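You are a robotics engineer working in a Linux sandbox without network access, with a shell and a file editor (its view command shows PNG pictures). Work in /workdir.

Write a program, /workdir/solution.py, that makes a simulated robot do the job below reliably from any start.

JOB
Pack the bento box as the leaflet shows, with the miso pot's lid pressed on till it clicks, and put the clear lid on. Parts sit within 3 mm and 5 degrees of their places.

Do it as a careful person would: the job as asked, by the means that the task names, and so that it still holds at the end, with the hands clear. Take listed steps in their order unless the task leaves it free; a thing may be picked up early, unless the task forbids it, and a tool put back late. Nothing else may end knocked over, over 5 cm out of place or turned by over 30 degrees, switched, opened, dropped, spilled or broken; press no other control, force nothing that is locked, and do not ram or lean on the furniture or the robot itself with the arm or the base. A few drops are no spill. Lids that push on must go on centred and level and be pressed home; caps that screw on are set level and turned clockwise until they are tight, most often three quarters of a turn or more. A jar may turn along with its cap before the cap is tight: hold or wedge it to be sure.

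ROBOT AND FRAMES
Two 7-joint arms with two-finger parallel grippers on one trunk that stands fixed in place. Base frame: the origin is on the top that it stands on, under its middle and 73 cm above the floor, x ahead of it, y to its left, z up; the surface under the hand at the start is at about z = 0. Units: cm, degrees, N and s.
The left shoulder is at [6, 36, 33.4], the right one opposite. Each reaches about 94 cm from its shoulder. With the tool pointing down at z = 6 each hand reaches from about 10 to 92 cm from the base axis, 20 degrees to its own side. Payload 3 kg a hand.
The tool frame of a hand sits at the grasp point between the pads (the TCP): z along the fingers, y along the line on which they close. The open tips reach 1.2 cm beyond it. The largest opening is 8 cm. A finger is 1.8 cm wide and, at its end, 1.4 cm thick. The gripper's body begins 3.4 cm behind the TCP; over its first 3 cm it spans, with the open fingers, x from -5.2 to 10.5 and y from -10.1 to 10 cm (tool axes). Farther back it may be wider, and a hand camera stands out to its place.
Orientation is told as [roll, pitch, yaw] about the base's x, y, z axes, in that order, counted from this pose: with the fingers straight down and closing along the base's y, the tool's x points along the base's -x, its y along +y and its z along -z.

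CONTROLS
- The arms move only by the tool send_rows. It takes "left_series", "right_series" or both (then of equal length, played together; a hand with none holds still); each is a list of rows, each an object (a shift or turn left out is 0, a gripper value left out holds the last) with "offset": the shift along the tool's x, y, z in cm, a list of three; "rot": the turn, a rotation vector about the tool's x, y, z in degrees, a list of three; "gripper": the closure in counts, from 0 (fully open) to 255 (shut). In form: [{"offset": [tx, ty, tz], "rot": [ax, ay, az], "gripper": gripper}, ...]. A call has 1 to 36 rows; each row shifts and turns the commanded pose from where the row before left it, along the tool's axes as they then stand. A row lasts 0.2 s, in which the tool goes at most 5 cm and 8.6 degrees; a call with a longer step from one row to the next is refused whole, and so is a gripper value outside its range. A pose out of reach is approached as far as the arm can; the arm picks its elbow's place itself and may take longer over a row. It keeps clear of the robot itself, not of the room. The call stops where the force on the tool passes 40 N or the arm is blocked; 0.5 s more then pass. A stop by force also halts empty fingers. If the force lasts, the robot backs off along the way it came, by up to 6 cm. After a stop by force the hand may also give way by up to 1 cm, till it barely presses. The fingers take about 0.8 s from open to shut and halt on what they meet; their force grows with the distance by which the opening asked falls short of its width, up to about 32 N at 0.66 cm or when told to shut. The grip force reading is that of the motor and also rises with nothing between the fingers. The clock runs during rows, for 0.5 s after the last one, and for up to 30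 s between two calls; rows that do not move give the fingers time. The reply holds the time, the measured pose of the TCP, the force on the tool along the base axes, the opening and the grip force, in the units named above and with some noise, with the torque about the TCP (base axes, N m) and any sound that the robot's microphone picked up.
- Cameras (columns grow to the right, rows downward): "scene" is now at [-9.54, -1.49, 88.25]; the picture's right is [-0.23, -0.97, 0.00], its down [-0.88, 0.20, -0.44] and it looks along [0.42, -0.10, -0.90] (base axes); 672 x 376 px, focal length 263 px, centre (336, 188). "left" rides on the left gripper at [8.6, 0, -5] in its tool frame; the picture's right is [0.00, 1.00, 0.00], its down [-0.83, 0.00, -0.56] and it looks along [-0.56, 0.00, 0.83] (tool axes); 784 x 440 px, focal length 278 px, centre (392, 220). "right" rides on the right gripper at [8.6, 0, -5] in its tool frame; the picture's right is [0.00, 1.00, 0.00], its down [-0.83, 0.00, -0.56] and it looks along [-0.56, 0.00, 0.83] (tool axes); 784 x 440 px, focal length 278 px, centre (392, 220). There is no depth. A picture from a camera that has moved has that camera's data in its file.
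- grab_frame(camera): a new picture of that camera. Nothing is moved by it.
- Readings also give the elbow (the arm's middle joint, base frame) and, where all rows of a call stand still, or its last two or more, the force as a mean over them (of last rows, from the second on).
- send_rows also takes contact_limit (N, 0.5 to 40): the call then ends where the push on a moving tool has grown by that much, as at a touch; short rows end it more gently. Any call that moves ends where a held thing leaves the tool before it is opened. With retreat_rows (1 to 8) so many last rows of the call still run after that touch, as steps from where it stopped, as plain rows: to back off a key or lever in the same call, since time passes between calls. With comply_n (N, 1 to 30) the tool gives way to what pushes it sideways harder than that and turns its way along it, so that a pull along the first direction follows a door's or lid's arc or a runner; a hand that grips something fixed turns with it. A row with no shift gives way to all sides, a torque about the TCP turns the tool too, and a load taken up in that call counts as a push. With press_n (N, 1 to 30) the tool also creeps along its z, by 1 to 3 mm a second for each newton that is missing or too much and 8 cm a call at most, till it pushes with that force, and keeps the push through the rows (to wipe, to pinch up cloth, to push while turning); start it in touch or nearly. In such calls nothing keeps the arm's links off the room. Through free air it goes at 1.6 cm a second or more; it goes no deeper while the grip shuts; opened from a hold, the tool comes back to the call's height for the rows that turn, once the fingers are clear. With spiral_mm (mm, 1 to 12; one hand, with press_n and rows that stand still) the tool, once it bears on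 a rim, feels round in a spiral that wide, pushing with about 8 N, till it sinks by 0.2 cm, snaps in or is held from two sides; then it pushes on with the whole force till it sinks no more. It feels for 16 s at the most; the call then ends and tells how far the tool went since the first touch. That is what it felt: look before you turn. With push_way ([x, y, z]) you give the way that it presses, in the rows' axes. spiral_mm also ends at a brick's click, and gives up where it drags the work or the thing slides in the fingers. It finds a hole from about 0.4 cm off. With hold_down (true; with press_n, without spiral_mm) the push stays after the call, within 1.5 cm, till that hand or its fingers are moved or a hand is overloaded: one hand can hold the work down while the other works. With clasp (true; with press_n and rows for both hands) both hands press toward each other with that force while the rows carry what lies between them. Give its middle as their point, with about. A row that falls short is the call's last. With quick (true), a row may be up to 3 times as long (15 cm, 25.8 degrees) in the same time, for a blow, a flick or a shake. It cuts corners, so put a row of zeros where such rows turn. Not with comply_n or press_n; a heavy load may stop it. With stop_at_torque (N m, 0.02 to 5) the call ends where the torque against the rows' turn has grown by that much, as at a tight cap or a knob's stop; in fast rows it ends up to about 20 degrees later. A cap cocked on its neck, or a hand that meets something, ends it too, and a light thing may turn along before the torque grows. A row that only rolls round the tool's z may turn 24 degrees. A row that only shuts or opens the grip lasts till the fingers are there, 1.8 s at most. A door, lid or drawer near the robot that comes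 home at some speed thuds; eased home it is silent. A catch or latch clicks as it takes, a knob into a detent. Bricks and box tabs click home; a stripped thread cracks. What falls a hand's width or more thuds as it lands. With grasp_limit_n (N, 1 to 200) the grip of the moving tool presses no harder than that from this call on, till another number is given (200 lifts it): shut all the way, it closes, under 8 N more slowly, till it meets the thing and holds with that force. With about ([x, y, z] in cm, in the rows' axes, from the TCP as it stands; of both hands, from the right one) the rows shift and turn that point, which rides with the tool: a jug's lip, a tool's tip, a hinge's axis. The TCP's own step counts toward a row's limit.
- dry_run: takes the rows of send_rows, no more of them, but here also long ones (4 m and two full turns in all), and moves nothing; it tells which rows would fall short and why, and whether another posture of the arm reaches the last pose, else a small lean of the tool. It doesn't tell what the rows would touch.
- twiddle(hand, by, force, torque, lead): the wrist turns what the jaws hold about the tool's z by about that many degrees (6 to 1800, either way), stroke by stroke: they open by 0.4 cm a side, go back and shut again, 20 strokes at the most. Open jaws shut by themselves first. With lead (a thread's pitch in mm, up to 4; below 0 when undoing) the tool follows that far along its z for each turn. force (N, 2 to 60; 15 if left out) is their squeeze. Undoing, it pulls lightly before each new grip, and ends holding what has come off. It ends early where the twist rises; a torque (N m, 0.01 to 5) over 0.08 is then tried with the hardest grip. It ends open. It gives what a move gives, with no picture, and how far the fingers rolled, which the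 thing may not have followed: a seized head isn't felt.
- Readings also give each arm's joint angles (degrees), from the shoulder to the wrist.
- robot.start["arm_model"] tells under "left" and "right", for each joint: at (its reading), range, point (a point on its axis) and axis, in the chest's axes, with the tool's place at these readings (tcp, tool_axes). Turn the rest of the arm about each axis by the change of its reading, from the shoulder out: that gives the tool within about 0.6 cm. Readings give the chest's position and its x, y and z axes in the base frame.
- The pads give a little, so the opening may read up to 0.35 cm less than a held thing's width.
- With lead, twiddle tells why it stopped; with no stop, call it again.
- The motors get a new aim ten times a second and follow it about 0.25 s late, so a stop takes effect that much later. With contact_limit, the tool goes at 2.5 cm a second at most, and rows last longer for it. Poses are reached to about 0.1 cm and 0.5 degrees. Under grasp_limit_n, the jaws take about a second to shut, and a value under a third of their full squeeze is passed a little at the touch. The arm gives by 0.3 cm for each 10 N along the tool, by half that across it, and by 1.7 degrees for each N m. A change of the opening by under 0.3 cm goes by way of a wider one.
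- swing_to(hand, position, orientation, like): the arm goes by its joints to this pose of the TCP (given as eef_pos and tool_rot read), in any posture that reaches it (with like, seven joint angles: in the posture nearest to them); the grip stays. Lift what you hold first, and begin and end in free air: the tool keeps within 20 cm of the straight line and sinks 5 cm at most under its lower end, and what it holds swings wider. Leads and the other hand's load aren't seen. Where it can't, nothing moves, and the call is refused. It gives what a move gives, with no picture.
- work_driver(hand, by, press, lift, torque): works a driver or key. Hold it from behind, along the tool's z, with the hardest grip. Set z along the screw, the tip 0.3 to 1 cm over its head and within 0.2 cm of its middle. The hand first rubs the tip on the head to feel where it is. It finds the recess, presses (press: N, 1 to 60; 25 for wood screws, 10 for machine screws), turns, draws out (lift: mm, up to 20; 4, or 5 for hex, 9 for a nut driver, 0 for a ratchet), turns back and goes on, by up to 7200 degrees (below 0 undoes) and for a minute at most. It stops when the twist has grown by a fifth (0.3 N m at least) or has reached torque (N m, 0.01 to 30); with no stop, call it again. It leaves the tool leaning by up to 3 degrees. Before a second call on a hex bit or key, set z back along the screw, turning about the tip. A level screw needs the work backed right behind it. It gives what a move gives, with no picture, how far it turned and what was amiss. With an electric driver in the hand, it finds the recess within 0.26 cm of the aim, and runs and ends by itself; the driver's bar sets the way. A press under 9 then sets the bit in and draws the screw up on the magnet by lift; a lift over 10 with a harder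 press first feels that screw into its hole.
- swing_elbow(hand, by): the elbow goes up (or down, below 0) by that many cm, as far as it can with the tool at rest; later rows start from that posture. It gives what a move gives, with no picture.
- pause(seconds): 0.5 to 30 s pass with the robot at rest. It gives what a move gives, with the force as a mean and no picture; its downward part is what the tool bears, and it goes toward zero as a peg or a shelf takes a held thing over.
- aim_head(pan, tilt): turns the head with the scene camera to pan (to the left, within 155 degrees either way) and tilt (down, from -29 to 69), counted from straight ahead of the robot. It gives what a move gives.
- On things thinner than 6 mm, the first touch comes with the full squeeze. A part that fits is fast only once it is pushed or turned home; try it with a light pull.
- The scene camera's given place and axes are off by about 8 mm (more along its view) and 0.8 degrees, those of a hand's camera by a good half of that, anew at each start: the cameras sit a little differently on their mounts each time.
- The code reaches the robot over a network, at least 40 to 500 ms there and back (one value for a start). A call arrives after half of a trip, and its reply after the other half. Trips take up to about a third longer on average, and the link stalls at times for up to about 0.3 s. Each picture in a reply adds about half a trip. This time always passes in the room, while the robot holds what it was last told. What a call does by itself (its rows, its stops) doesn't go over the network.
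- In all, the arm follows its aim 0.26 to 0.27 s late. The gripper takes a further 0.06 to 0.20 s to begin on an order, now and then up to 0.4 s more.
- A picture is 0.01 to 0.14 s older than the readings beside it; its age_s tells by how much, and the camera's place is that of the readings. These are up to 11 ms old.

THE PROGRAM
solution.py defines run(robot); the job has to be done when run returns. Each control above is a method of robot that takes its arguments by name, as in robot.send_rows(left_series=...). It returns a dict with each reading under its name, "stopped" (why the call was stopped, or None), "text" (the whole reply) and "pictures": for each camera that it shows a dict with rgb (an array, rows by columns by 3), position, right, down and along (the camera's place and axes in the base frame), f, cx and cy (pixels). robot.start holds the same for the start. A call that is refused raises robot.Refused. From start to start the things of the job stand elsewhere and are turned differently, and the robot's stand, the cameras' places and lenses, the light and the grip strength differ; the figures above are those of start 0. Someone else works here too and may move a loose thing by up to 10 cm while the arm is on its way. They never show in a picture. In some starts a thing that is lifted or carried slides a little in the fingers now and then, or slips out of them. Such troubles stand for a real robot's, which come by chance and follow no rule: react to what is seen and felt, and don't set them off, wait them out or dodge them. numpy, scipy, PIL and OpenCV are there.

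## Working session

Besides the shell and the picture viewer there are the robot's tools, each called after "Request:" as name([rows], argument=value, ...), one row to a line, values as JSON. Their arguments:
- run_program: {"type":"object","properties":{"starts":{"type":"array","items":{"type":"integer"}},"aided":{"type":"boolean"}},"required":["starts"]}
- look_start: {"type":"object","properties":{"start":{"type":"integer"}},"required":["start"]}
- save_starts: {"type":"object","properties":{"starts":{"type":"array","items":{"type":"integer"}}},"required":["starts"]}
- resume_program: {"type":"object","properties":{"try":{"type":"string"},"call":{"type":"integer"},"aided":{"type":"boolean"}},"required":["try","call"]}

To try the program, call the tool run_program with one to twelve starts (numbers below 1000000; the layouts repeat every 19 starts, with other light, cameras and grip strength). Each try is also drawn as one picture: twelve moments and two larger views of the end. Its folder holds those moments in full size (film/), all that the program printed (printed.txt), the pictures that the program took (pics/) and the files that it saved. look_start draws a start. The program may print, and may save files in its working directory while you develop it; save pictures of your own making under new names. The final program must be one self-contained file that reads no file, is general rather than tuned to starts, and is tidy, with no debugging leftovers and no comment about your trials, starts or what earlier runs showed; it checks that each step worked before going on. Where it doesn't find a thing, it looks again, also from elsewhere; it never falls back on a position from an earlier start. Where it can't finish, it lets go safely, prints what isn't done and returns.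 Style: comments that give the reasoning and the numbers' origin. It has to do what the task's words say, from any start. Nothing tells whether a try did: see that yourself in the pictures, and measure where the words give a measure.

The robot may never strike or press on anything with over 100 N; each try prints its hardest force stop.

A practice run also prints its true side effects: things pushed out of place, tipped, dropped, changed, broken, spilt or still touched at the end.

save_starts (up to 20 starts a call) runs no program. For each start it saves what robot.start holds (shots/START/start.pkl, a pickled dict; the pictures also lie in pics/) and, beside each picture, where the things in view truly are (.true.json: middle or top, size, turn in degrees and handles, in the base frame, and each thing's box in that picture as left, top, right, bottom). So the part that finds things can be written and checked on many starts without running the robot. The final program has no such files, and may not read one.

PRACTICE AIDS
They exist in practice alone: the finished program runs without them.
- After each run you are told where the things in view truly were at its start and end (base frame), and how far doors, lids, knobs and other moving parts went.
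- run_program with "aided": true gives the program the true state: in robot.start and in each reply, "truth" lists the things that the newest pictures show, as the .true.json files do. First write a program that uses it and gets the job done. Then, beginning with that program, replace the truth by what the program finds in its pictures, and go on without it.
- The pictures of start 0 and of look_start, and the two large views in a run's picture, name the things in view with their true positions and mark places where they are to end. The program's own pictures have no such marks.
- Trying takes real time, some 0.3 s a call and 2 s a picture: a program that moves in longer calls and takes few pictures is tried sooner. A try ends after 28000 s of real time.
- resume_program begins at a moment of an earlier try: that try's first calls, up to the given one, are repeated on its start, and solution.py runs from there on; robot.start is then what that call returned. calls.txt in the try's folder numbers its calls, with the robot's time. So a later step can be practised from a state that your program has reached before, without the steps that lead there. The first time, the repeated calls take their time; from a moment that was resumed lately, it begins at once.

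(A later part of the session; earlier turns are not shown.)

```bash
cd /workdir; sed -n 520,1010p src/30_job.py
```

```text
                          *(wall_points(thing.part, thing.pose) for thing in others),
                          *(surface(thing.part, thing.pose) for thing in others if not thing.part.large)])

    def free_spots(self, thing):
        """Poses on the board or table with room all round: near ones that both hands reach first, its own last."""
        view = self.look_from(32, 18, 30, self.arm.sign * 45.0)
        xs, ys = np.arange(9, 49, 0.25), np.arange(-30, 45, 0.25)
        own, spots = np.zeros_like(view.clear), []
        if thing.tumbled and not thing.part.large:
            cv2.fillConvexPoly(own, cv2.convexHull(view.project(surface(thing.part, thing.pose)).astype(np.int32)), 1)
            own = cv2.dilate(own, np.ones((11, 11)))
        for paint, z in (('board', BOARD), ('table', 0.0)):
            bare = cv2.blur(view.from_above((view.paint(paint) + own) * view.clear, xs, ys, z), (3, 3)) > 0.5
            room = cv2.distanceTransform(np.pad(bare, 1).astype(np.uint8), cv2.DIST_L2, 5)[1:-1, 1:-1] * 0.25
            spots += [np.array([xs[i], ys[j], z, self.box[3]]) for i, j in np.argwhere(room[::6, ::6] > 3.6) * 6]

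        def remoteness(spot):
            eases = (arm.ease(np.r_[spot[:2], TRAVEL + 1, 90 * arm.sign, 0, 0]) for arm in self.arms.values())
            distance = apart(spot, thing.middle)
            return (distance + 40 * (distance < 4) + 30 * sum(max(0, 3 - ease) for ease in eases)
                    + 2 * max(0, 20 - spot[0]) + 60 * sum(apart(spot, end) < 5 for end in self.dead_ends))
        # Where there are many, those next to each other tell nothing new.
        return sorted(spots, key=remoteness)[::min(len(spots) // 25 + 1, 4)]


# ------------------------------------------------------------------ the job

class Packer(Table):

    def __init__(self, robot):
        super().__init__(robot)
        self.origin = None     # the grip by which the load was taken up
        self.capped = False    # whether the pot's lid has clicked
        self.corrections = 0   # how often a packed thing has been touched again
        self.shaken = False    # whether what is packed has to be looked over
        self.misses = []       # the tool's poses in grips that have failed

    def grips(self, arm, thing, pitches, deepest):
        """Ways for this arm to grip a thing from above, clear of all else."""
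        part, pose = thing.part, thing.pose
        obstacles = self.obstacles(thing)
        if part is CLEAR_LID:
            turns = {turn: (6.0, 1.2)[turn % 180 == 0] for turn in (0, 90, 180, 270)}
        elif part.period == 180:
            turns = {turn: part.size[turn % 180 == 0] for turn in (0, 90, 180, 270)}
        else:
            turns = {turn: part.size[1] for turn in range(0, 360, 15)}
        # In the box there may be room only for a shallower or narrower grip, or one a little aside.
        tight = covers(BOX, self.box, pose)
        bites = np.arange(deepest, 0.24, -0.15)[:9 if tight else 1]
        spares = (2.0,) if part is CLEAR_LID else (1.4, 0.8, 0.45)
        shifts = (0, 0.1, -0.1, 0.2, -0.2) if tight else (0,)

        def fitting(bite, pitch, offset, turn):
            width, height = turns[turn], part.size[2] - bite + TIP * np.cos(np.radians(pitch))
            tool = np.r_[compose(pose, np.array([offset, 0, height, turn])), pitch, 0]
            tool[:2] += heading(tool[3]) * 0.8 * np.sin(np.radians(pitch))
            tool[3] = arm.yaw_for(tool, tool[3])
            if width < 7 and min(arm.ease(tool), arm.ease(raised(tool, TRAVEL + 1)), arm.base_gap(tool) - 9.5) >= 0:
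                for spare, shift in product(spares, shifts):
                    shifted = tool + np.r_[shift * heading(tool[3] + 90), 0, 0, 0, 0]
                    if clearance(shifted, width + spare, obstacles, width) > 0.11:
                        return Grip(arm, shifted, width, width + spare, 30 * abs(offset))
            return None
        # Near the leaflet, the hand may have room only towards one end of a divider.
        for way in product(pitches, (0, -3, 3, -6, 6) if part in DIVIDERS else (0,), turns):
            if fitting(bites[-1], *way):
                yield next(filter(None, (fitting(bite, *way) for bite in bites)))

    def puts(self, grip, thing, goal):
        """Poses of the tool that set the thing at `goal`, the fingers closing across the box."""
        part, held = thing.part, relative(grip.tool[:4], thing.pose)
        if part.period == 0:
            yaws = [goal[3] + held[3], goal[3] + held[3] + 180]
        elif part is CLEAR_LID or part in DIVIDERS or abs(wrap(held[3], 180)) < 1:
            yaws = [goal[3], goal[3] + 180][:360 // part.period]
        else:
            yaws = []
        if part is OMELETTE and yaws:
            yaws = [thing.pose[3] + wrap(goal[3] - thing.pose[3], 180)]
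        for yaw in yaws:
            tool = tool_to_put(np.append(goal[:3], yaw), held, grip.tool)
            tool[3] = grip.arm.yaw_for(tool, tool[3])
            yield tool

    def any_grips(self, arm, thing):
        """Ways for this arm to grip a thing however it lies.

        The hand can lean by -33 to 50 degrees, and roll by 23, before its body is as low as its tips.
        """
        part, obstacles, ground = thing.part, self.obstacles(thing), surface(thing.part, thing.pose)[:, 2].min()
        obstacles = obstacles[np.hypot(*(obstacles - thing.middle)[:, :2].T) < part.size[0] / 2 + 13]
        angles, widths, points = zip(*holds(part))
        turns = (attitude(thing.pose) * Rotation.from_euler('ZXY', angles, degrees=True)).as_euler('ZYX', degrees=True)

        def gap(tool, width, opening):
            """The least clearance on the way in; below 0 if the tips would meet the ground first."""
            least = clearance(tool, opening, obstacles, width)
            if least < 0.11 or lowest_tip(tool, opening) < ground - 0.1:
                return -1
            return min(least, *(clearance(drawn_back(tool, by), opening, obstacles, width) for by in (1.5, 3)))
        for turn, width, point in zip(turns, widths, points):
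            if not (-34 < turn[1] < 51 and abs(turn[2]) < 23):
                continue
            tool = np.r_[placed(thing.pose, point), turn]
            tool[3] = arm.yaw_for(tool, tool[3])
            if min(arm.ease(tool), arm.base_gap(tool) - 9.5) < 0:
                continue
            for flaw, depth, aside in purchases(thing, tool):
                deep = np.r_[placed(tool, [-aside, 0, TIP - depth]), tool[3:]]
                if gap(deep, width, width + 0.6) > 0.11:
                    least, opening = max((gap(deep, width, width + spare) + 0.01 * spare, width + spare)
                                         for spare in (1.6, 1.0, 0.6))
                    flaw += 2 * abs(tool[5]) + 4 * abs(point[0]) + 40 * (0.5 - least)
                    yield Grip(arm, deep, width, opening, flaw + RANDOM.uniform(0, 10), True)
                    break

    def resting_puts(self, grip, thing, spots):
        """(grip, put) for setting a thing down at each spot, square to the box and as upright as may be.

        Let go within 35 degrees of upright, it drops onto its foot; from upside down it takes two goes.
        """
        part, arm, obstacles = thing.part, grip.arm, self.obstacles(thing)
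        held = relative(grip.tool, thing.pose)
        leaning = righting_lean(held)
        for spot, turn in product(spots, range(0, 360, 180 if part.large else 45)):
            askew = abs(wrap(turn, part.period)) if part.period else 0
            for share in (1, 0.9, 0.8, 0.5):
                put = leaning * share
                put[3] = arm.yaw_for(spot, spot[3] + turn - compose(put, held)[3])
                end = compose(put, held)
                lowest = min(surface(part, end)[:, 2].min(), lowest_tip(put, grip.opening))
                put[:3] = spot[:3] - np.append(middle_of(part, end)[:2], lowest)
                if clearance(put, grip.opening, obstacles) > 0.3:
                    # Within 20 cm of the trunk, the forearm of a leaning hand has little room.
                    flaw = (6 * max(tilt(end) - 12, 0) + 1.5 * askew + apart(spot, spots[0])
                            + abs(put[4]) * max(0, 20 - put[0]) / 2
                            + 300 * sum(apart(spot, dead) < 5 for dead in self.dead_ends))
                    yield grip._replace(flaw=grip.flaw + flaw), put
                    break

    def effort(self, grip, put):
        """How awkward a grip and its put are; infinite if out of reach, or if the grip has failed twice."""
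        arm, tool = grip.arm, grip.tool
        ease = min(arm.ease(pose) for pose in (tool, put, raised(put, max(put[2], TRAVEL + 1))))
        misses = sum(apart(miss, tool) < 1.2 and abs(wrap(miss[3] - tool[3], 180)) < 20 for miss in self.misses)
        if ease < 0 or misses > 1:
            return np.inf
        return (grip.flaw + 150 * misses + 60 * (arm.side == 'left') + 2 * abs(tool[4]) - 30 * (grip.opening - grip.width)
                + 60 * max(0, 2 - ease) + 30 * max(0, 11.5 - arm.base_gap(tool))
                + 0.2 * abs(put[3] - tool[3]) + 0.2 * abs(put[3] - 90 * arm.sign))

    def choose(self, options):
        """The easiest of the (grip, put) options that the robot confirms to be in reach."""
        ranked = sorted(((self.effort(*option), k) for k, option in enumerate(options)))
        for cost, k in ranked[:20]:
            grip, put = options[k]
            if cost < np.inf:
                arm = grip.arm
                self.use(arm)
                if arm.can_follow(*arm.route(arm.aim, grip.tool), *arm.route(grip.tool, put)):
                    return grip, put
                note('   no', arm.side, grip.tool, put, arm.base_gap(grip.tool))  # DEV
        return None

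    def direct_ways(self, thing, goal):
        """Each (grip, put) that takes an upright thing straight to `goal`."""
        part = thing.part
        pitches = (0, 15, 25, 33, 40) if part is CLEAR_LID else (0,)
        # The fingers don't fit into a cup, and a fall of over 2 mm rolls the lumpy meatball
        # over. So it is held as high as will do: 1.2 mm higher, it would work its way out.
        bite = 1.24 if part is MEATBALL and not thing.fallen else part.bite
        return ((grip, put) for arm in self.arms.values() for grip in self.grips(arm, thing, pitches, bite)
                for put in self.puts(grip, thing, goal))

    def fetching_ways(self, thing):
        """Each grip's best (grip, put) to a free spot from which there is a roomy way into the box."""
        part, grips = thing.part, []
        goal = compose(self.box, np.array(dict(LEAFLET)[part]))

        def promise(grip):
            held = relative(grip.tool, thing.pose)
            return self.effort(grip, grip.tool) + 6 * max(tilt(compose(righting_lean(held), held)) - 12, 0)

        def roomy(spot):
            thing.pose, pose = spot, thing.pose
            wide = any(grip.opening > grip.width + 1.3 and self.effort(grip, put) < np.inf
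                       for grip, put in self.direct_ways(thing, goal))
            thing.pose = pose
            return wide
        for arm in self.arms.values():
            usual = [] if thing.tumbled else self.grips(arm, thing, (0, -10, -18, -25, -31, 15, 30, 40), part.bite)
            usual = [grip for grip in usual if promise(grip) < np.inf]
            grips += sorted(usual or self.any_grips(arm, thing), key=promise)[:14]
        if part is CLEAR_LID:
            spots = [] if thing.home is None else [thing.home]
        else:
            spots = list(islice(filter(roomy, self.free_spots(thing)), 8)) if grips else []
        return [way for grip in grips
                for way in sorted(self.resting_puts(grip, thing, spots), key=lambda way: self.effort(*way))[:1]]

    def hover(self, tool, grip):
        if self.arm.travel(raised(tool, max(tool[2] + HOVER, 7.2)), opening=grip.opening):
            return True
        self.arm.lift_elbow(0)
        return False

    def sight(self, thing, grip):
        """Brings the hand over a thing. Gives the grip's pose, or None if the thing has moved."""
        part, planned = thing.part, thing.pose.copy()

        def tool():
            return tool_to_put(thing.pose, relative(grip.tool[:4], planned), grip.tool)

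        def unmoved(within):
            return (thing in self.things and not thing.tumbled
                    and apart(thing.pose, planned) < within and abs(thing.pose[3] - planned[3]) < 10)
        # A long thing, or one in the box, shows well only from above; the close
        # look then just has to tell that nothing has moved since.
        large, boxed = part.large, covers(BOX, self.box, planned)
        seen = True
        if part in DIVIDERS:
            seen = self.see_divider(thing)
        elif large:
            seen = self.see(self.look_from(*planned[:2], 24, wrap(planned[3] + 90, 180)), thing)
        elif boxed:
            seen = self.inspect(thing)
        if seen and unmoved(1.0):
            if not self.hover(tool(), grip):
                return None
            view = self.look()
            if not boxed and (large or not self.see(view, thing)):
                # A look too slanting to measure by may still show the outline where it was.
                pose, agreement = fit(view, part, thing.pose, reach=0.3)
                note('   hover', relative(thing.pose, pose), agreement)  # DEV
                aside = abs(relative(thing.pose, pose)[1]) if large else apart(thing.pose, pose)
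                seen = agreement > 0.25 and aside < 0.35
        if not seen:
            # It may be just where it was, and only hidden from close by.
            self.find(thing)
            seen = not large and unmoved(0.4) and self.hover(tool(), grip)
        return tool() if seen and unmoved(1.0) else None

    def close_on(self, thing, grip, tool, above):
        """Comes down from `above` and shuts the fingers. Tells whether they hold the thing."""
        arm, part = self.arm, thing.part
        if abs(arm.opening - grip.opening) > 0.12:
            arm.open_to(grip.opening)
        # A tumbled thing is known less well, and the tips may meet the ground first.
        slack = 0.35 * grip.odd
        # Held above its middle, a ball would be squeezed out by over 3 N.
        shallow = part in BALLS and lowest_tip(tool, 0) > thing.middle[2] + 0.3
        if (arm.feel_to(above) and arm.trim(above, 0.05 if covers(BOX, self.box, tool) else 0.12)
                and any(arm.feel_to(tool, step=0.5 - 0.3 * grip.odd) or arm.at[2] < tool[2] + 0.2 + slack
                        for _ in range(2))):
            arm.trim(tool, 0.15, 0.05 if part is MEATBALL else 0.12)
            arm.shut(2.5 if shallow else part.force)
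            note('   shut', arm.at - tool, arm.opening)  # DEV
            # The pads give, so the opening reads up to 0.35 less than the width.
            arm.holding = max(grip.width - 0.5 - slack, 0.15) < arm.opening < grip.width + 0.25 + slack
        self.origin = grip._replace(tool=arm.at.copy())
        if not arm.holding:
            note('   MISSED', arm.at - tool, arm.opening, DEV.mark(self, 'missed'))  # DEV
            self.misses.append(tool)
            arm.open_to(grip.opening)
            arm.rise()
            self.find(thing)
        return arm.holding

    def take(self, thing, grip):
        """Grips a thing. Gives its pose in the tool's frame, or None if it has to be planned anew."""
        arm, part = self.arm, thing.part
        if grip.odd:
            above = drawn_back(grip.tool, 3.0)
            taken = self.hover(above - [0, 0, 2, 0, 0, 0], grip) and self.close_on(thing, grip, grip.tool, above)
            return relative(arm.at, thing.pose) if taken else None
        tool = self.sight(thing, grip)
        if tool is None:
            return None
        # In the box the fingers first have to pass between wall and divider.
        above = RIM + TIP + 0.2 if covers(BOX, self.box, tool) else thing.pose[2] + part.size[2] + TIP + 0.5
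        if not self.close_on(thing, grip, tool, raised(tool, above)):
            return None
        # The fingers have centred and squared it; along them it is where it was seen.
        held = relative(arm.at[:4], thing.pose)
        held[1] = 0
        if part.period == 180:
            held[3] -= wrap(held[3], 90)
        if part is CLEAR_LID:
            self.draw_out(thing)
            self.origin.tool[:2] = arm.at[:2]
        thing.pose = compose(self.origin.tool[:4], held)
        thing.home = thing.pose.copy()
        return held

    def draw_out(self, thing):
        """An arm's base bulges to 10 cm from its axis, and would catch the edge of what lies under it."""
        arm, edge = self.arm, wall_points(thing.part, thing.pose)[:, :2]
        away = min((point - shoulder[:2] for point in edge for shoulder in SHOULDERS.values()), key=np.linalg.norm)
        if np.linalg.norm(away) < 10.7:
            shift = heading(bearing(away)) * 10.7 - away
            arm.move(raised(arm.aim, arm.aim[2] + 0.3), arm.aim + np.r_[shift, 0.3, 0, 0, 0], step=0.4)

    def hangs_level(self, held):
        """Whether the clear lid is seen to hang level. Sets its height and turn in `held` to those seen."""
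        tool = self.arm.at[:4]
        pose, agreement = fit(self.look(), CLEAR_LID, compose(tool, held), (0, 1, 2, 3), 0.5, strict=False)
        note('   hangs', relative(tool, pose) - held, agreement, DEV.slide(self.arm, CLEAR_LID, held))  # DEV
        if agreement > 0.3:
            held[2:] = relative(tool, pose)[2:]
        return agreement > 0.3

    def lift(self, height):
        """Raises the load gently and straight up, so that it doesn't swing in the light grip."""
        arm = self.arm
        return arm.move(raised(arm.aim, height), step=0.5) and arm.holding

    def carry(self, part, held, place, put):
        """Carries the load over its place in the box, wherever that is by then.

        Gives the tool's pose that sets it down, or None if it did not get there.
        """
        arm = self.arm
        height = RIM + (4.0 if part is CLEAR_LID else 1.3) - held[2]
        if not self.lift(height) or part is CLEAR_LID and not self.hangs_level(held):
            return None
        for fresh in (False, True):
            tool = tool_to_put(compose(self.box, place), held, put)
            if not (arm.travel(raised(tool, height), height, step=1.5) and arm.holding):
                return None
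            if part is CLEAR_LID:
                # The box can't be measured through it.
                return tool_to_put(compose(self.box, place), held, put) if self.hangs_level(held) else None
            if fresh or self.box_still(self.look()):
                note('   carried', arm.opening, None if fresh else DEV.slide(arm, part, held))  # DEV
                return tool
            self.locate_box()

    def bring(self, thing, place):
        """One attempt to bring a thing to its place in the box. Tells whether it was put there."""
        part, goal = thing.part, compose(self.box, place)
        if thing.tumbled and part in DIVIDERS:
            held, put = self.rescue(thing, goal)
        else:
            choice = None if thing.tumbled else self.choose(list(self.direct_ways(thing, goal)))
            if not choice:
                note('BRING', part.name, thing.pose, self.arm.side, 'fetch')  # DEV
                self.set_aside(thing)
                return False
            grip, put = choice
            note('BRING', part.name, thing.pose, grip.arm.side, grip.tool, '%.2f' % grip.opening, 'put', put)  # DEV
            held = self.take(thing, grip)
        if held is None:
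            return False
        arm = self.arm
        # The plan has settled which way round the thing goes in.
        turn = put[3] + held[3] - goal[3]
        place = place + [0, 0, 0, turn - (wrap(turn, part.period) if part.period else 0)]
        # It stays level if the hand keeps the pitch at which it really gripped.
        put[4] = arm.at[4]
        # A divider that doesn't go in may have slid along the fingers.
        for slide in (0, 0.4, -0.4, 0) if part in DIVIDERS else (0,) if part is CLEAR_LID else (0, 0):
            tool = self.carry(part, held + [slide, 0, 0, 0], place, put)
            if tool is not None and self.put_in(part, tool):
                thing.pose = compose(self.box, place)
                return True
            if tool is None or not arm.holding:
                break
            note('   BLOCKED', arm.at - tool, DEV.mark(self, 'blocked'))  # DEV
            arm.move(raised(arm.aim, tool[2] - place[2] + RIM + 1.5), step=2.0)
            if part is not CLEAR_LID:
                self.locate_box()
        self.recover(thing)
        return False

    def recover(self, thing):
        """After a carry that failed: puts the load back if it is still held, and finds out where it is."""
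        arm, self.shaken = self.arm, True
        if arm.holding:
            self.put_back()
        else:
            note('   LOST', arm.at, arm.opening, DEV.mark(self, 'lost'))  # DEV
            self.misses += [self.origin.tool] * self.origin.odd
            thing.pose, thing.fallen = np.r_[arm.at[:2], 0, 0], True
            arm.rise()
        if thing.fallen:
            self.find(thing)
        else:
            self.locate_box()

    def set_aside(self, *things):
        """One attempt to bring to a free spot one of these things, which have strayed or which no upright hand gets."""
        if not any(self.fetch(thing) for thing in things):
            self.make_room(things[RANDOM.integers(len(things))])

    def fetch(self, thing):
        """Takes a thing to where it can be gripped as usual. Tells whether there was a way to try."""
        choice = self.choose(self.fetching_ways(thing))
        if not choice:
            return False
        (grip, put), arm, height = choice, self.arm, 13 if thing.part.large else TRAVEL + 1
        end = compose(put, relative(grip.tool, thing.pose))
        note('RIGHTING', thing.part.name, arm.side, grip.tool, '%.2f' % grip.opening, 'put', put, 'end tilt %.0f' % tilt(end))  # DEV
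        self.shaken |= covers(BOX, self.box, thing.middle)
        if self.take(thing, grip) is not None:
            thing.place = None
            if not (self.lift(max(height, arm.aim[2] + 3)) and arm.travel(raised(put, height), step=1.5)
                    and self.set_down(put, 0)):
                self.dead_ends += [put] * arm.holding
                self.recover(thing)
                return True
            # What was in the way of a grip may be gone now.
            self.misses.clear()
            thing.pose = end if grip.odd else end[:4]
            if grip.odd:
                thing.fallen = True
                self.find(thing)
        return True

    def stacks(self):
        """What has been set in or on its seat, and those seats."""
        return {top: seat for top, (seat, _) in SEATS.items() if self.packed(top) or top is POT_LID and self.capped}

    def pile(self, thing):
        """A thing, and the seat that goes along with it."""
        return [thing, self.seat(thing.part)] if thing.part in self.stacks() and self.seat(thing.part) else [thing]

    def neighbours(self, thing):
        """The small things (of a pile, the upper) that may be in the fingers' way to this one, the nearest first."""
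        body, compartment = surface(thing.part, thing.pose), relative(self.box, thing.pose)[:2]
        gaps = {other: min(cdist(surface(each.part, each.pose), body).min() for each in self.pile(other))
                for other in self.things if not (other is thing or other.part.large or other.part in self.stacks().values())
                and (min(relative(self.box, other.pose)[:2] * compartment) > 0 or not covers(BOX, self.box, thing.middle))}
        return sorted((other for other in gaps if gaps[other] < 2.5), key=gaps.get)

    @staticmethod
    def tops(thing):
        """Points at which the shut tips can press on a thing."""
        part, middle, body = thing.part, thing.middle, surface(thing.part, thing.pose)
        if part is CLEAR_LID:
            # Its handle may be out of reach under an arm; anywhere else on its top will do.
            return placed(thing.pose, list(product((-9, 0, 9), (-6.5, 6.5), [1.3])))
        if part in CUPS and tilt(thing.pose) < 15:
            return placed(thing.pose, [[0, 0, CUP_FLOOR]])
        spots = middle + attitude(thing.pose).apply([[x, 0, 0] for x in ((0, -4, 4) if part.large else (0,))])
        return [np.append(spot[:2], body[np.hypot(*(body - spot)[:, :2].T) < 2.6, 2].max(initial=spot[2] + 0.2))
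                for spot in spots]

    def drags(self, thing, mover):
        """Each (grip, put) in which the shut tips press on `mover` and slide it, to give `thing` more room."""
        pile, own = self.pile(mover), mover is thing
        body, obstacles = surface(thing.part, thing.pose), self.obstacles(*pile)
        fixed, moved = self.obstacles(thing, *pile), np.vstack([surface(each.part, each.pose) for each in pile])

        def crowding(shift):
            """Other things near by count, and so does an arm's base, which keeps the hands off within 20 cm."""
            beside = fixed - shift if own else np.vstack([fixed, moved + shift])
            gaps = cdist(body[:, :2], beside[beside[:, 2] > body[:, 2].min() + 0.3, :2]).min(1, initial=9)
            spot = thing.middle + own * shift
            return (np.log(np.exp(-gaps).mean() + 0.01) + 0.05 * apart(spot, MEETING)
                    + 0.5 * sum(max(0, 20 - apart(spot, base)) for base in SHOULDERS.values()))

        def jammed(shift):
            return sum(inside(each.part, each.pose, obstacles - shift, -0.3).sum() for each in pile)
        shifts = [np.append(length * heading(turn), 0) for length in (1.2, 2.2) for turn in range(0, 360, 20)]
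        # Chance has a say, so that what does not help is not tried for ever.
        losses = [crowding(shift) + 0.3 * (jammed(shift) > jammed(0 * shift)) + RANDOM.uniform(0, 0.1) for shift in shifts]
        for k in np.argsort(losses)[:12]:
            loss = losses[k] - crowding(0 * shifts[k])
            for arm, top, turn, lead, lean in product(self.arms.values(), self.tops(mover), range(0, 360, 45),
                                                      (0, 0.55) if mover.part not in (*CUPS, CLEAR_LID) else (0,), (0, -20)):
                tool = tool_to_touch(top + lead * shifts[k] / np.linalg.norm(shifts[k]),
                                     [arm.yaw_for(top, self.box[3] + turn), lean, 0])
                put = tool + np.r_[shifts[k], 0, 0, 0]
                if all(arm.base_gap(pose) > 9.5 and clearance(pose, 0, obstacles) > 0.11 for pose in (tool, put)):
                    yield Grip(arm, tool, 0, 0, 200 * loss + 30 * lead), put

    def drag(self, thing):
        """Slides a thing or a neighbour, to make room. Tells whether there was a way to try."""
        movers = {mover: list(self.drags(thing, mover)) for mover in (thing, *self.neighbours(thing))}
        choice = self.choose([way for ways in movers.values() for way in ways])
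        if not choice:
            return False
        (arm, tool, *_), put = choice
        mover = next(mover for mover, ways in movers.items() if any(put is way[1] for way in ways))
        note('   DRAG', mover.part.name, mover.middle, tool, put[:2] - tool[:2], choice[0].flaw)  # DEV
        if (arm.travel(raised(tool, max(TRAVEL, tool[2] + 2)), opening=0)
                and self.stroke(tool, put[:4] - tool[:4], 1.0)):
            self.misses.clear()
            for each in self.pile(mover):
                each.pose[:2] += (put[:2] - tool[:2]) / 2
```

```bash
cd /workdir; sed -n 1010,1500p src/30_job.py
```

```text
                each.pose[:2] += (put[:2] - tool[:2]) / 2
        else:
            self.misses.append(tool)
        if mover.tumbled and mover is not thing:
            self.find(mover)
        thing.fallen = True
        self.find(thing)
        return True

    def line_up(self, thing):
        """Nudges a thing to its compartment's middle line, where the fingers fit. Tells whether it was off it."""
        x, y, _, turn = relative(self.box, thing.pose)[:4]
        place = np.array([x, np.copysign(4.5, y), FLOOR, 0 if thing.part.period == 180 else turn])
        off = (covers(BOX, self.box, thing.pose) and thing.part not in BALLS and self.within_nudge(thing, place)
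               and max(np.divide(self.offset(thing, place), (0.2, 4))) > 1)
        if off:
            self.nudge(thing, place)
            self.inspect(thing)
        return off

    def make_room(self, thing):
        """No hand gets at this thing: it is slid aside, or a neighbour is taken or slid away."""
        self.shaken |= covers(BOX, self.box, thing.middle)
        singles = [other for other in self.neighbours(thing) if len(self.pile(other)) == 1]
        means = [(self.line_up, thing), *product((self.fetch, self.line_up), singles)]
        # What does not help must not be all that is ever tried.
        means.insert(RANDOM.choice([0, len(means)], p=[0.3, 0.7]), (self.drag, thing))
        handled = next((what for how, what in means if how(what)), None)
        if handled is None:
            self.misses.clear()
        if handled is not thing:
            self.find(thing)

    def rescue(self, thing, goal):
        """Gets a fallen divider into the usual grip. Gives its pose in the tool's frame and the put, or two Nones.

        One that lies flat can only be gripped across its width, so the other hand takes it over.
        """
        part, options = thing.part, []
        for arm in self.arms.values():
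            for grip in self.any_grips(arm, thing):
                held = relative(grip.tool, thing.pose)
                if tilt(held) < 45:
                    options += [(grip, put) for put in self.slot_puts(arm, held[:4], goal)]
                else:
                    options += [(grip, self.meeting(arm, part, held))]
        choice = self.choose(options)
        if not choice:
            self.make_room(thing)
            return None, None
        grip, put = choice
        note('BRING', part.name, thing.pose, grip.arm.side, grip.tool, '%.2f' % grip.opening, 'put', put, 'rescue')  # DEV
        standing = tilt(relative(grip.tool, thing.pose)) < 45
        if not standing:
            # The other hand will need its camera set.
            self.use(self.other)
            self.use(grip.arm)
        held, arm = self.take(thing, grip), self.arm
        if held is None:
            return None, None
        # The fingers have centred and squared it.
        held[3:] -= wrap(held[3:], 90)
        held[1] -= middle_of(part, held)[1]
        if self.lift(max(14, arm.aim[2] + 5)):
            if standing and arm.move(arm.aim * [1, 1, 1, 1, 0, 0]) and arm.holding:
                return held[:4], put
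            held = None if standing else self.hand_over(part, held, put)
            if held is not None:
                return held, max(self.slot_puts(self.arm, held, goal), key=self.arm.ease)
        self.recover(thing)
        return None, None

    @staticmethod
    def slot_puts(arm, held, goal):
        for turn in (0, 180):
            put = tool_to_put(goal + [0, 0, 0, turn], held, np.zeros(6))
            put[3] = arm.yaw_for(put, put[3])
            yield put

    @staticmethod
    def meeting(arm, part, held):
        """The tool's pose that holds a divider out with its top edge towards the other arm; each hand rolls half way."""
        roll = arm.sign * tilt(held) / 2
        tool = max((np.r_[0, 0, 0, 0, 0, roll], np.r_[0, 0, 0, 180 * arm.sign, 0, -roll]),
                   key=lambda tool: arm.sign * frame(compose(tool, held))[1, 2])
        tool[:3] = MEETING - middle_of(part, compose(tool, held))
        return tool

    def hand_over(self, part, held, meeting):
        """Passes a divider to the other hand. Gives its pose in that hand's frame, or None."""
        giver, taker = self.arm, self.other
        # It is turned only there, where its ends are clear of the leaflet.
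        for pose in np.linspace(np.r_[meeting[:3], giver.aim[3:]], meeting, 3):
            if not giver.move(pose, step=1.5):
                return None
            giver.lift_elbow()
        if not (giver.trim(meeting) and giver.holding):
            return None
        divider, behind = compose(giver.at, held), part.size[2] - part.bite + TIP
        tool = min((compose(divider, np.array([0, 0, behind, turn])) for turn in (0, 180)), key=lambda tool: abs(tool[3]))
        if (taker.move(drawn_back(tool, 12), drawn_back(tool, 3), opening=2.4) and taker.trim(drawn_back(tool, 3))
                and taker.feel_to(tool) and taker.trim(tool)):
            taker.shut(part.force)
            taker.holding = 0.15 < taker.opening < 0.65
        note('   HAND OVER', taker.at - tool, taker.opening, taker.force, giver.at - meeting)  # DEV
        held = relative(taker.at, divider)
        leaver = giver if taker.holding else taker
        leaver.open_to(leaver.opening + 1.6)
        leaver.move(drawn_back(leaver.aim, 8), step=1.5)
        leaver.park()
        if leaver is taker:
            return None
        self.arm = taker
        self.origin = Grip(taker, np.r_[self.origin.tool[:2], behind, taker.yaw_for(self.origin.tool, self.origin.tool[3]), 0, 0], 0, 0)
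        if not (taker.move(taker.aim * [1, 1, 1, 1, 0, 0]) and taker.holding):
            return None
        return np.array([held[0], 0, held[2], held[3] - wrap(held[3], 180)])

    def put_in(self, part, tool):
        """Lowers the load into its place and lets go. Keeps hold of it if it is blocked."""
        if part in DIVIDERS:
            return self.slot_in(part, tool)
        if part is POT_LID and not self.capped:
            return self.cap(tool)
        if part is CLEAR_LID:
            return self.cover(tool)
        if part in BALLS:
            # The tips have to stay clear of the cup's rim, or they would drag it as they open.
            return self.set_down(tool, max(CUP_RIM + TIP + 0.07 - tool[2], 0), level=0.05)
        return self.set_down(tool, part.drop)

    def release(self, by=None):
        """Opens no wider than there is room for in the box, and lifts the hand clear."""
        arm = self.arm
        arm.open_to(arm.opening + (by or (0.44 if arm.opening > 4 else 0.8)))
        arm.rise()

    def set_down(self, tool, drop, level=0.12):
        arm = self.arm
        low, near = raised(tool, tool[2] + drop), raised(tool, tool[2] + drop + 0.4)
        if arm.feel_to(near) and arm.trim(near, 0.1) and arm.feel_to(low, step=0.25):
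            arm.trim(low, 0.06, level)
        note('   down', arm.at - tool)  # DEV
        # A thing that has slid down in the fingers lands early; what
        # else it could come down on is at least 2 cm higher.
        if not arm.holding or arm.at[2] > near[2] + 0.4:
            return False
        self.release()
        return True

    def put_back(self):
        """Sets the load down where it was taken from."""
        arm, tool = self.arm, self.origin.tool
        note('   PUT BACK')  # DEV
        arm.travel(raised(tool, TRAVEL + 1), step=3.0)
        arm.feel_to(raised(tool, tool[2] + 3))
        arm.trim(raised(tool, tool[2] + 3))
        arm.feel_to(tool)
        self.release()

    def press(self, spot, top, force):
        """Presses on a top with the shut finger tips. Gives how much too high they found it."""
        arm = self.arm
        tool = tool_to_touch(np.append(spot[:2], top), arm.aim[3:])
        arm.move(raised(tool, arm.aim[2]), opening=0)
        arm.shut(200)
        arm.feel_to(raised(tool, tool[2] - 0.6), 3, 0.3)
        arm.feel_to(raised(tool, tool[2] - 1.6), force, 0.2)
        excess = arm.at[2] - tool[2]
        note('   pressed', excess)  # DEV
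        arm.rise()
        return excess

    def slot_in(self, part, tool):
        """A divider has only 1 mm of play at each end, so it goes in one end first.

        That end is dipped below the rim and slid against the wall, which nudges the light
        box along; the other end then has all the play. The gap between the ribs is felt for.
        """
        arm = self.arm
        along, across = (np.append(heading(tool[3] + turn), 0) for turn in (0, 90))
        corner = np.append(self.box[:2], FLOOR) + part.size[0] / 2 * along

        def pose(slide, height, tilt=0.0, aside=0.0):
            tilted = swung(tool, corner, tilt * across)
            tilted[:3] += slide * along + aside * across + [0, 0, height - FLOOR]
            return tilted

        def reach(goal):
            # A push of over 3 N on an end would turn the divider in the fingers.
            free = arm.feel_to(goal, 2.2, 0.3) or arm.feel_to(goal, 2.2, 0.3)
            note('   slot', free, (arm.at - goal)[:3] @ np.array([along, across, [0, 0, 1]]).T, '%.2f' % (arm.at - goal)[3])  # DEV
            return arm.holding and abs(arm.at[2] - goal[2]) < 0.25
        above, dipped = pose(-0.27, RIM + 0.9, 4), RIM - 0.4
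        if not (reach(above) and arm.trim(above, 0.05) and reach(pose(-0.27, dipped, 4))
                and reach(pose(0.22, dipped, 4)) and reach(pose(0.22, dipped))):
            return False
        # The short one is held right above the long one, which the finger tips must not reach.
        lowest = FLOOR if part is LONG_DIVIDER else FLOOR + part.bite + 0.15
        for aside in (0, 0.1, -0.1, 0.2, -0.2):
            note('   aside', aside)  # DEV
            if aside:
                reach(pose(0.14, dipped + 0.1, 0, aside))
                arm.trim(pose(0.14, dipped + 0.1, 0, aside), 0.05)
            if reach(pose(0.14, lowest + 0.7, 0, aside)):
                arm.feel_to(pose(0.14, lowest, 0, aside), 2.2, 0.3)
                self.release()
                middle = arm.at[:3] + along * ((corner - arm.at[:3]) @ along - part.size[0] / 2)
                if self.press(middle, FLOOR + part.size[2], 6) > 0.3:
                    raise Trouble(f'the {part.name} has jammed')
                return True
        return False

    def cap(self, tool):
        """Presses the pot's lid on, and keeps hold of it till it has clicked.

        It drops over the neck within 1 mm, and under 12 N mostly draws the light pot in from 3 mm.
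        """
        arm, pot = self.arm, self.seat(POT_LID)
        clicks, height = arm.clicks, arm.aim[2]
        for radius, turn in ((0, 0), *product((0.15, 0.3), (0, 180, 90, 270))):
            # The pot shows just below the lid; a try that failed may have moved it.
            seen, agreement = fit(self.look(load=1.5), POT, pot.pose, (0, 1))
            note('   pot', seen - pot.pose, agreement, DEV.error(POT, seen))  # DEV
            if agreement > 0.6:
                tool[:2] += seen[:2] - pot.pose[:2]
                pot.pose = seen
            above = tool + np.r_[radius * heading(tool[3] + turn), 1.3, 0, 0, 0]
            if not (arm.feel_to(above) and arm.trim(above, 0.05) and arm.holding):
                return False
            arm.feel_to(raised(above, tool[2] - 0.3), 2, 0.15)
            note('   lid touch', radius, turn, arm.at - tool, arm.clicks)  # DEV
            arm.feel_to(raised(above, tool[2] - 1.0), 12 + 20 * radius, 0.15)
            if arm.clicks > clicks:
                self.capped = True
                self.release()
                return True
            arm.move(raised(arm.aim, height), step=1.0)
        return False

    def cover(self, tool):
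        """The clear lid has about 1 mm of play each way, so it goes on one corner first.

        That corner is hooked over the box's from outside and drawn in, which squares the
        light box in it; the other two sides then have all the play as they come down.
        """
        arm = self.arm
        along, across = (np.append(heading(self.box[3] + turn), 0) for turn in (0, 90))
        corner = placed(self.box, [-12.3, 9.3, COVERED])

        def pose(out, height, end=0.0, side=0.0):
            """`end` and `side` are tilts; 2.5 and 3.2 degrees lift the far skirts by 1 cm."""
            tilted = swung(tool, corner, -end * across - side * along)
            tilted[:3] += out * (across - along) + [0, 0, height - COVERED]
            return tilted
        above = pose(0.45, RIM + 0.6, 2.5, 3.2)
        if not (arm.feel_to(above) and arm.trim(above, 0.08)):
            return False
        # It keeps drawing as it levels out, or the joints' slip of 1 mm would use up the play.
        for stage in ((0.45, RIM - 0.5, 2.5, 3.2), (-0.3, RIM - 0.5, 2.5, 3.2), (-0.42, RIM - 0.5, 2.5),
                      (-0.54, RIM - 0.5), (-0.58, COVERED + 0.2), (-0.5, COVERED - 0.1)):
            free = arm.feel_to(pose(*stage), 5, 0.15)
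            note('   cover', stage, free, arm.at - pose(*stage), arm.force)  # DEV
            if not arm.holding or arm.at[2] > max(pose(*stage)[2], tool[2] + 0.1) + 0.3:
                return False
        home = arm.at.copy()
        self.release(2.0)
        # With one side still on the rim, the handle would stand 0.5 higher.
        excess = self.press(self.box[:2] + home[:2] - tool[:2], COVERED + CLEAR_LID.size[2], 12)
        if excess > 0.25:
            arm.move(raised(home, arm.aim[2]), opening=self.origin.opening)
            arm.feel_to(raised(home, home[2] + excess))
            arm.shut(CLEAR_LID.force)
            arm.holding = arm.opening > 0.5
        return abs(excess) <= 0.25

    def reach_over(self, spot, level, opening, turn):
        """Brings the fingers over a spot in the box; they close across it, turned by `turn`.

        Gives the pose that has their tips at `level`, or None if they did not get there.
        """
        def pose(arm):
            yaw = arm.yaw_for(spot, self.box[3] + 90 + 90 * arm.sign) + turn
            return np.r_[spot[:2], level + TIP, yaw, 0, 0]
        self.use(min(self.arms.values(),
                     key=lambda arm: (arm.ease(raised(pose(arm), TRAVEL)) < 0, arm is not self.arm)))
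        self.corrections += 1
        tool = pose(self.arm)
        return tool if self.arm.travel(raised(tool, TRAVEL), opening=opening) else None

    def stroke(self, tool, shift, doubt):
        """Presses on a top that the tips meet within `doubt` of this pose, and drags it by `shift`.

        Tells whether they found it.
        """
        arm, near = self.arm, raised(tool, tool[2] + doubt)
        touched = (arm.feel_to(near) and arm.trim(near, 0.08)
                   and not arm.feel_to(raised(tool, tool[2] - doubt), 2, 0.15))
        if touched:
            arm.drag(np.r_[shift, 0, 0], 3)
        note('' if touched else '   NO NUDGE', arm.at - tool)  # DEV
        arm.rise()
        return touched

    def mid_compartment(self, cup):
        """Whether a cup is near enough to its compartment's middle line for fingers that are 3.9 open."""
        return abs(abs(relative(self.box, cup.pose)[1]) - 4.5) < 0.7

    def nudge(self, thing, place):
        """Sets right a thing that is a little off by sliding it.

        There is hardly room to grip it again, and the pads hold better than the lacquer does.
        """
        part, goal = thing.part, compose(self.box, place)
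        turn = wrap(goal[3] - thing.pose[3], part.period) if part.period else 0.0
        note('   NUDGE', part.name, relative(self.box, goal)[:2] - relative(self.box, thing.pose)[:2], '%.1f' % turn)  # DEV
        # A cup is pressed on both sides of its rim; with no room for that, on its floor.
        by_rim = part in CUPS and self.mid_compartment(thing)
        level = place[2] + (CUP_FLOOR if part in CUPS and not by_rim else part.size[2])
        tool = self.reach_over(thing.pose, level, 3.9 * by_rim, -turn / 2)
        if tool is not None and self.stroke(tool, np.r_[goal[:2] - thing.pose[:2], 0, turn], 0.45):
            thing.pose = np.r_[goal[:3], thing.pose[3] + turn]

    def shift_ball(self, thing, goal, turn):
        """A ball only rocks when its top is dragged, so it is pinched just above its cup's rim.

        That is above its middle, where more than 3 N would squeeze it out of the fingers.
        """
        note('   PINCH', thing.part.name, relative(self.box, goal)[:2] - relative(self.box, thing.pose)[:2], turn)  # DEV
        tool, arm = self.reach_over(thing.pose, CUP_RIM + 0.07, 3.9, turn), self.arm
        if tool is not None and arm.feel_to(near := raised(tool, tool[2] + 0.45)) and arm.trim(near, 0.08):
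            arm.feel_to(tool, 2, 0.15)
            arm.trim(tool, 0.12, 0.05)
            arm.shut(2.5)
            # The fingers have centred it; along them it is where it was seen.
            along = heading(arm.at[3])
            first = arm.opening  # DEV
            end = np.r_[goal[:2] - along * ((thing.pose[:2] - arm.at[:2]) @ along), arm.at[2:]]
            # It is lifted, or it would take its cup along.
            aim, height = arm.aim + end - arm.at, arm.aim[2] + 0.35
            arm.move(raised(arm.aim, height), raised(aim, height), raised(aim, height), aim, step=0.15, contact_limit=2)
            arm.trim(end, 0.1)
            note('   pinched', first, arm.opening, arm.at - end)  # DEV
            arm.open_to(3.9)
            thing.pose = np.append(goal[:2], thing.pose[2:])
        arm.rise()

    def offset(self, thing, place):
        """How far (cm, degrees) a thing is known to be from a place in the box."""
        offset, period = relative(self.box, thing.pose) - place, thing.part.period
        return np.hypot(*offset[:2]), abs(wrap(offset[3], period)) if period else 0.0

    def within_nudge(self, thing, place):
        part = thing.part
        if thing.tumbled or part in (*DIVIDERS, CLEAR_LID, POT) or part is POT_LID and not self.capped:
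            return False
        shift, turn = self.offset(thing, place)
        return (shift < (2.6 if part in CUPS + BALLS else 1.5) and abs(thing.pose[2] - place[2]) < 0.3
                and (turn < 30 or part is SUSHI))

    def settle(self, thing, place, demand=0.6):
        """Nudges a thing till it is seen within the share `demand` of 3 mm and 5 degrees of its place."""
        part = thing.part
        # Ribs hold the dividers and the rim holds the clear lid; touch has shown them to be home.
        if part in DIVIDERS or part is CLEAR_LID:
            self.locate_box() if part in DIVIDERS else self.look_down_on(self.box, 28, CAMERA_DOWN)  # DEV
            note('RESULT', part.name, 'true', DEV.result(part, thing.pose, place, self.box))  # DEV
            return True
        # The pictures are good to 0.5 mm and a nudge to 1 mm; the demand eases with each try.
        for attempt, share in enumerate(np.linspace(max(demand, 0.72 * (part in BALLS)), 0.9, 8)):
            if not self.inspect(thing):
                self.find(thing)
                return False
            shift, turn = self.offset(thing, place)
            note('RESULT', part.name, (relative(self.box, thing.pose) - place)[:2], '%.2f %.1f' % (shift, turn), 'true', DEV.result(part, thing.pose, place, self.box))  # DEV
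            if not (self.within_nudge(thing, place) or part is POT):
                return False
            if part in BALLS:
                if self.settle_ball(thing, place, 0.3 * share, attempt):
                    return True
            elif part is POT:
                # The fingers keep off the open pot: it is set right by its lid.
                return shift < 0.7
            elif max(shift / 0.3, turn / 5) < share:
                return True
            else:
                self.nudge(thing, place)
        return False

    def settle_ball(self, ball, place, limit, attempt):
        """Tells whether a ball and its cup are within `limit` of their place and of each other.

        If not, the ball is set into the cup's middle, or the cup is nudged with the ball in it.
        """
        cup = self.seat(ball.part)
        between = relative(self.box, ball.pose) - relative(self.box, cup.pose)
        note('RESULT', cup.part.name, (relative(self.box, cup.pose) - place)[:2], 'd', between[:2], 'true', DEV.result(cup.part, cup.pose, cup.place, self.box))  # DEV
        if not self.mid_compartment(cup):
            # The ball takes its cup along once it has rolled to the cup's wall.
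            self.nudge(ball, place - 0.3 * (relative(self.box, cup.pose) - place) * [1, 1, 0, 0])
        # The meatball may keep rolling onto another of its lumps; the two then share what is left.
        elif apart(ball.pose, cup.pose) > (limit if attempt < 4 else 1.6 * limit):
            self.shift_ball(ball, cup.pose, (0, 25, -25)[attempt % 3])
        elif max(self.offset(each, place)[0] for each in (ball, cup)) > limit:
            self.nudge(cup, cup.place - between * [0.5, 0.5, 0, 0])
            ball.pose = compose(self.box, place + between * [0.5, 0.5, 0, 0])
        else:
            return True
        return False

    def review(self):
        """Looks the packed food over, till none of it has had to be touched or one has to be packed again."""
        # A filled cup is looked at with its ball, the capped pot by its lid.
        food = [thing for thing in self.things
                if thing.place is not None and thing.part not in (*DIVIDERS, *self.stacks().values())]
        for demand in (0.68, 0.76, 0.84, 0.9):
            note('REVIEW')  # DEV
            before = self.corrections
            for thing in food:
                if not self.settle(thing, thing.place, demand):
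                    thing.place = None
                    return
            if self.corrections == before:
                break
        self.locate_box()
        self.shaken = False

    def pending(self):
        """The leaflet's steps that are not done, as (part, place)."""
        done = [(thing.part, tuple(thing.place)) for thing in self.things if thing.place is not None]
        return [(part, np.array(place, float)) for part, place in LEAFLET if (part, place) not in done]

    def advance(self):
        """Has a go at the first step not done; after a mishap, clears the box of strays and looks it over."""
        self.arm.lift_elbow()
        part, place = self.pending()[0]
        loose = [thing for thing in self.things if thing.place is None]
        thing = min((thing for thing in loose if thing.part is part),
                    key=lambda thing: apart(thing.pose, compose(self.box, place)))
        nearly = self.within_nudge(thing, place)
        if self.shaken:
            strays = [each for each in loose if (each.tumbled or covers(BOX, self.box, each.pose))
                      and not (each is thing and nearly or each.part in DIVIDERS or each.part is POT_LID and self.capped)]
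            if strays:
                self.set_aside(*sorted(strays, key=lambda stray: -stray.middle[2]))
            else:
                self.review()
            return
        aim = place
        if part in BALLS or part is POT_LID and not self.capped:
            # It goes to where its seat really is.
            aim = np.r_[relative(self.box, self.seat(part).pose)[:2], place[2:]]
        if (nearly or self.bring(thing, aim)) and self.settle(thing, place):
            thing.place = place
            # All is looked over before the clear lid goes on.
            self.shaken = len(self.pending()) == 1
        else:
            self.shaken |= covers(BOX, self.box, thing.middle)

    def pack(self):
        self.use(self.arms['right'])
        self.find_box()
        self.calibrate()
        self.find_leaflet()
        self.survey()
        for left in reversed(range(len(LEAFLET))):
            for _ in range(30):
                self.advance()
                if len(self.pending()) == left:
                    break
            else:
                raise Trouble(f'the {self.pending()[0][0].name} could not be packed')

    def withdraw(self):
        if self.arm and self.arm.holding:
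            self.put_back()
        for arm in self.arms.values():
            arm.park()


def run(robot):
    robot = DEV.wrap(robot)  # DEV
    packer = Packer(robot)
    for stage in (packer.pack, packer.withdraw):
        try:
            stage()
        except Exception as trouble:   # whatever it is, the hands still have to let go and leave
            note(traceback.format_exc())  # DEV
            print(f'Stopped: {trouble}.')
    if packer.pending():
        print(f'Not done: {", ".join(part.name for part, _ in packer.pending())}.')
```

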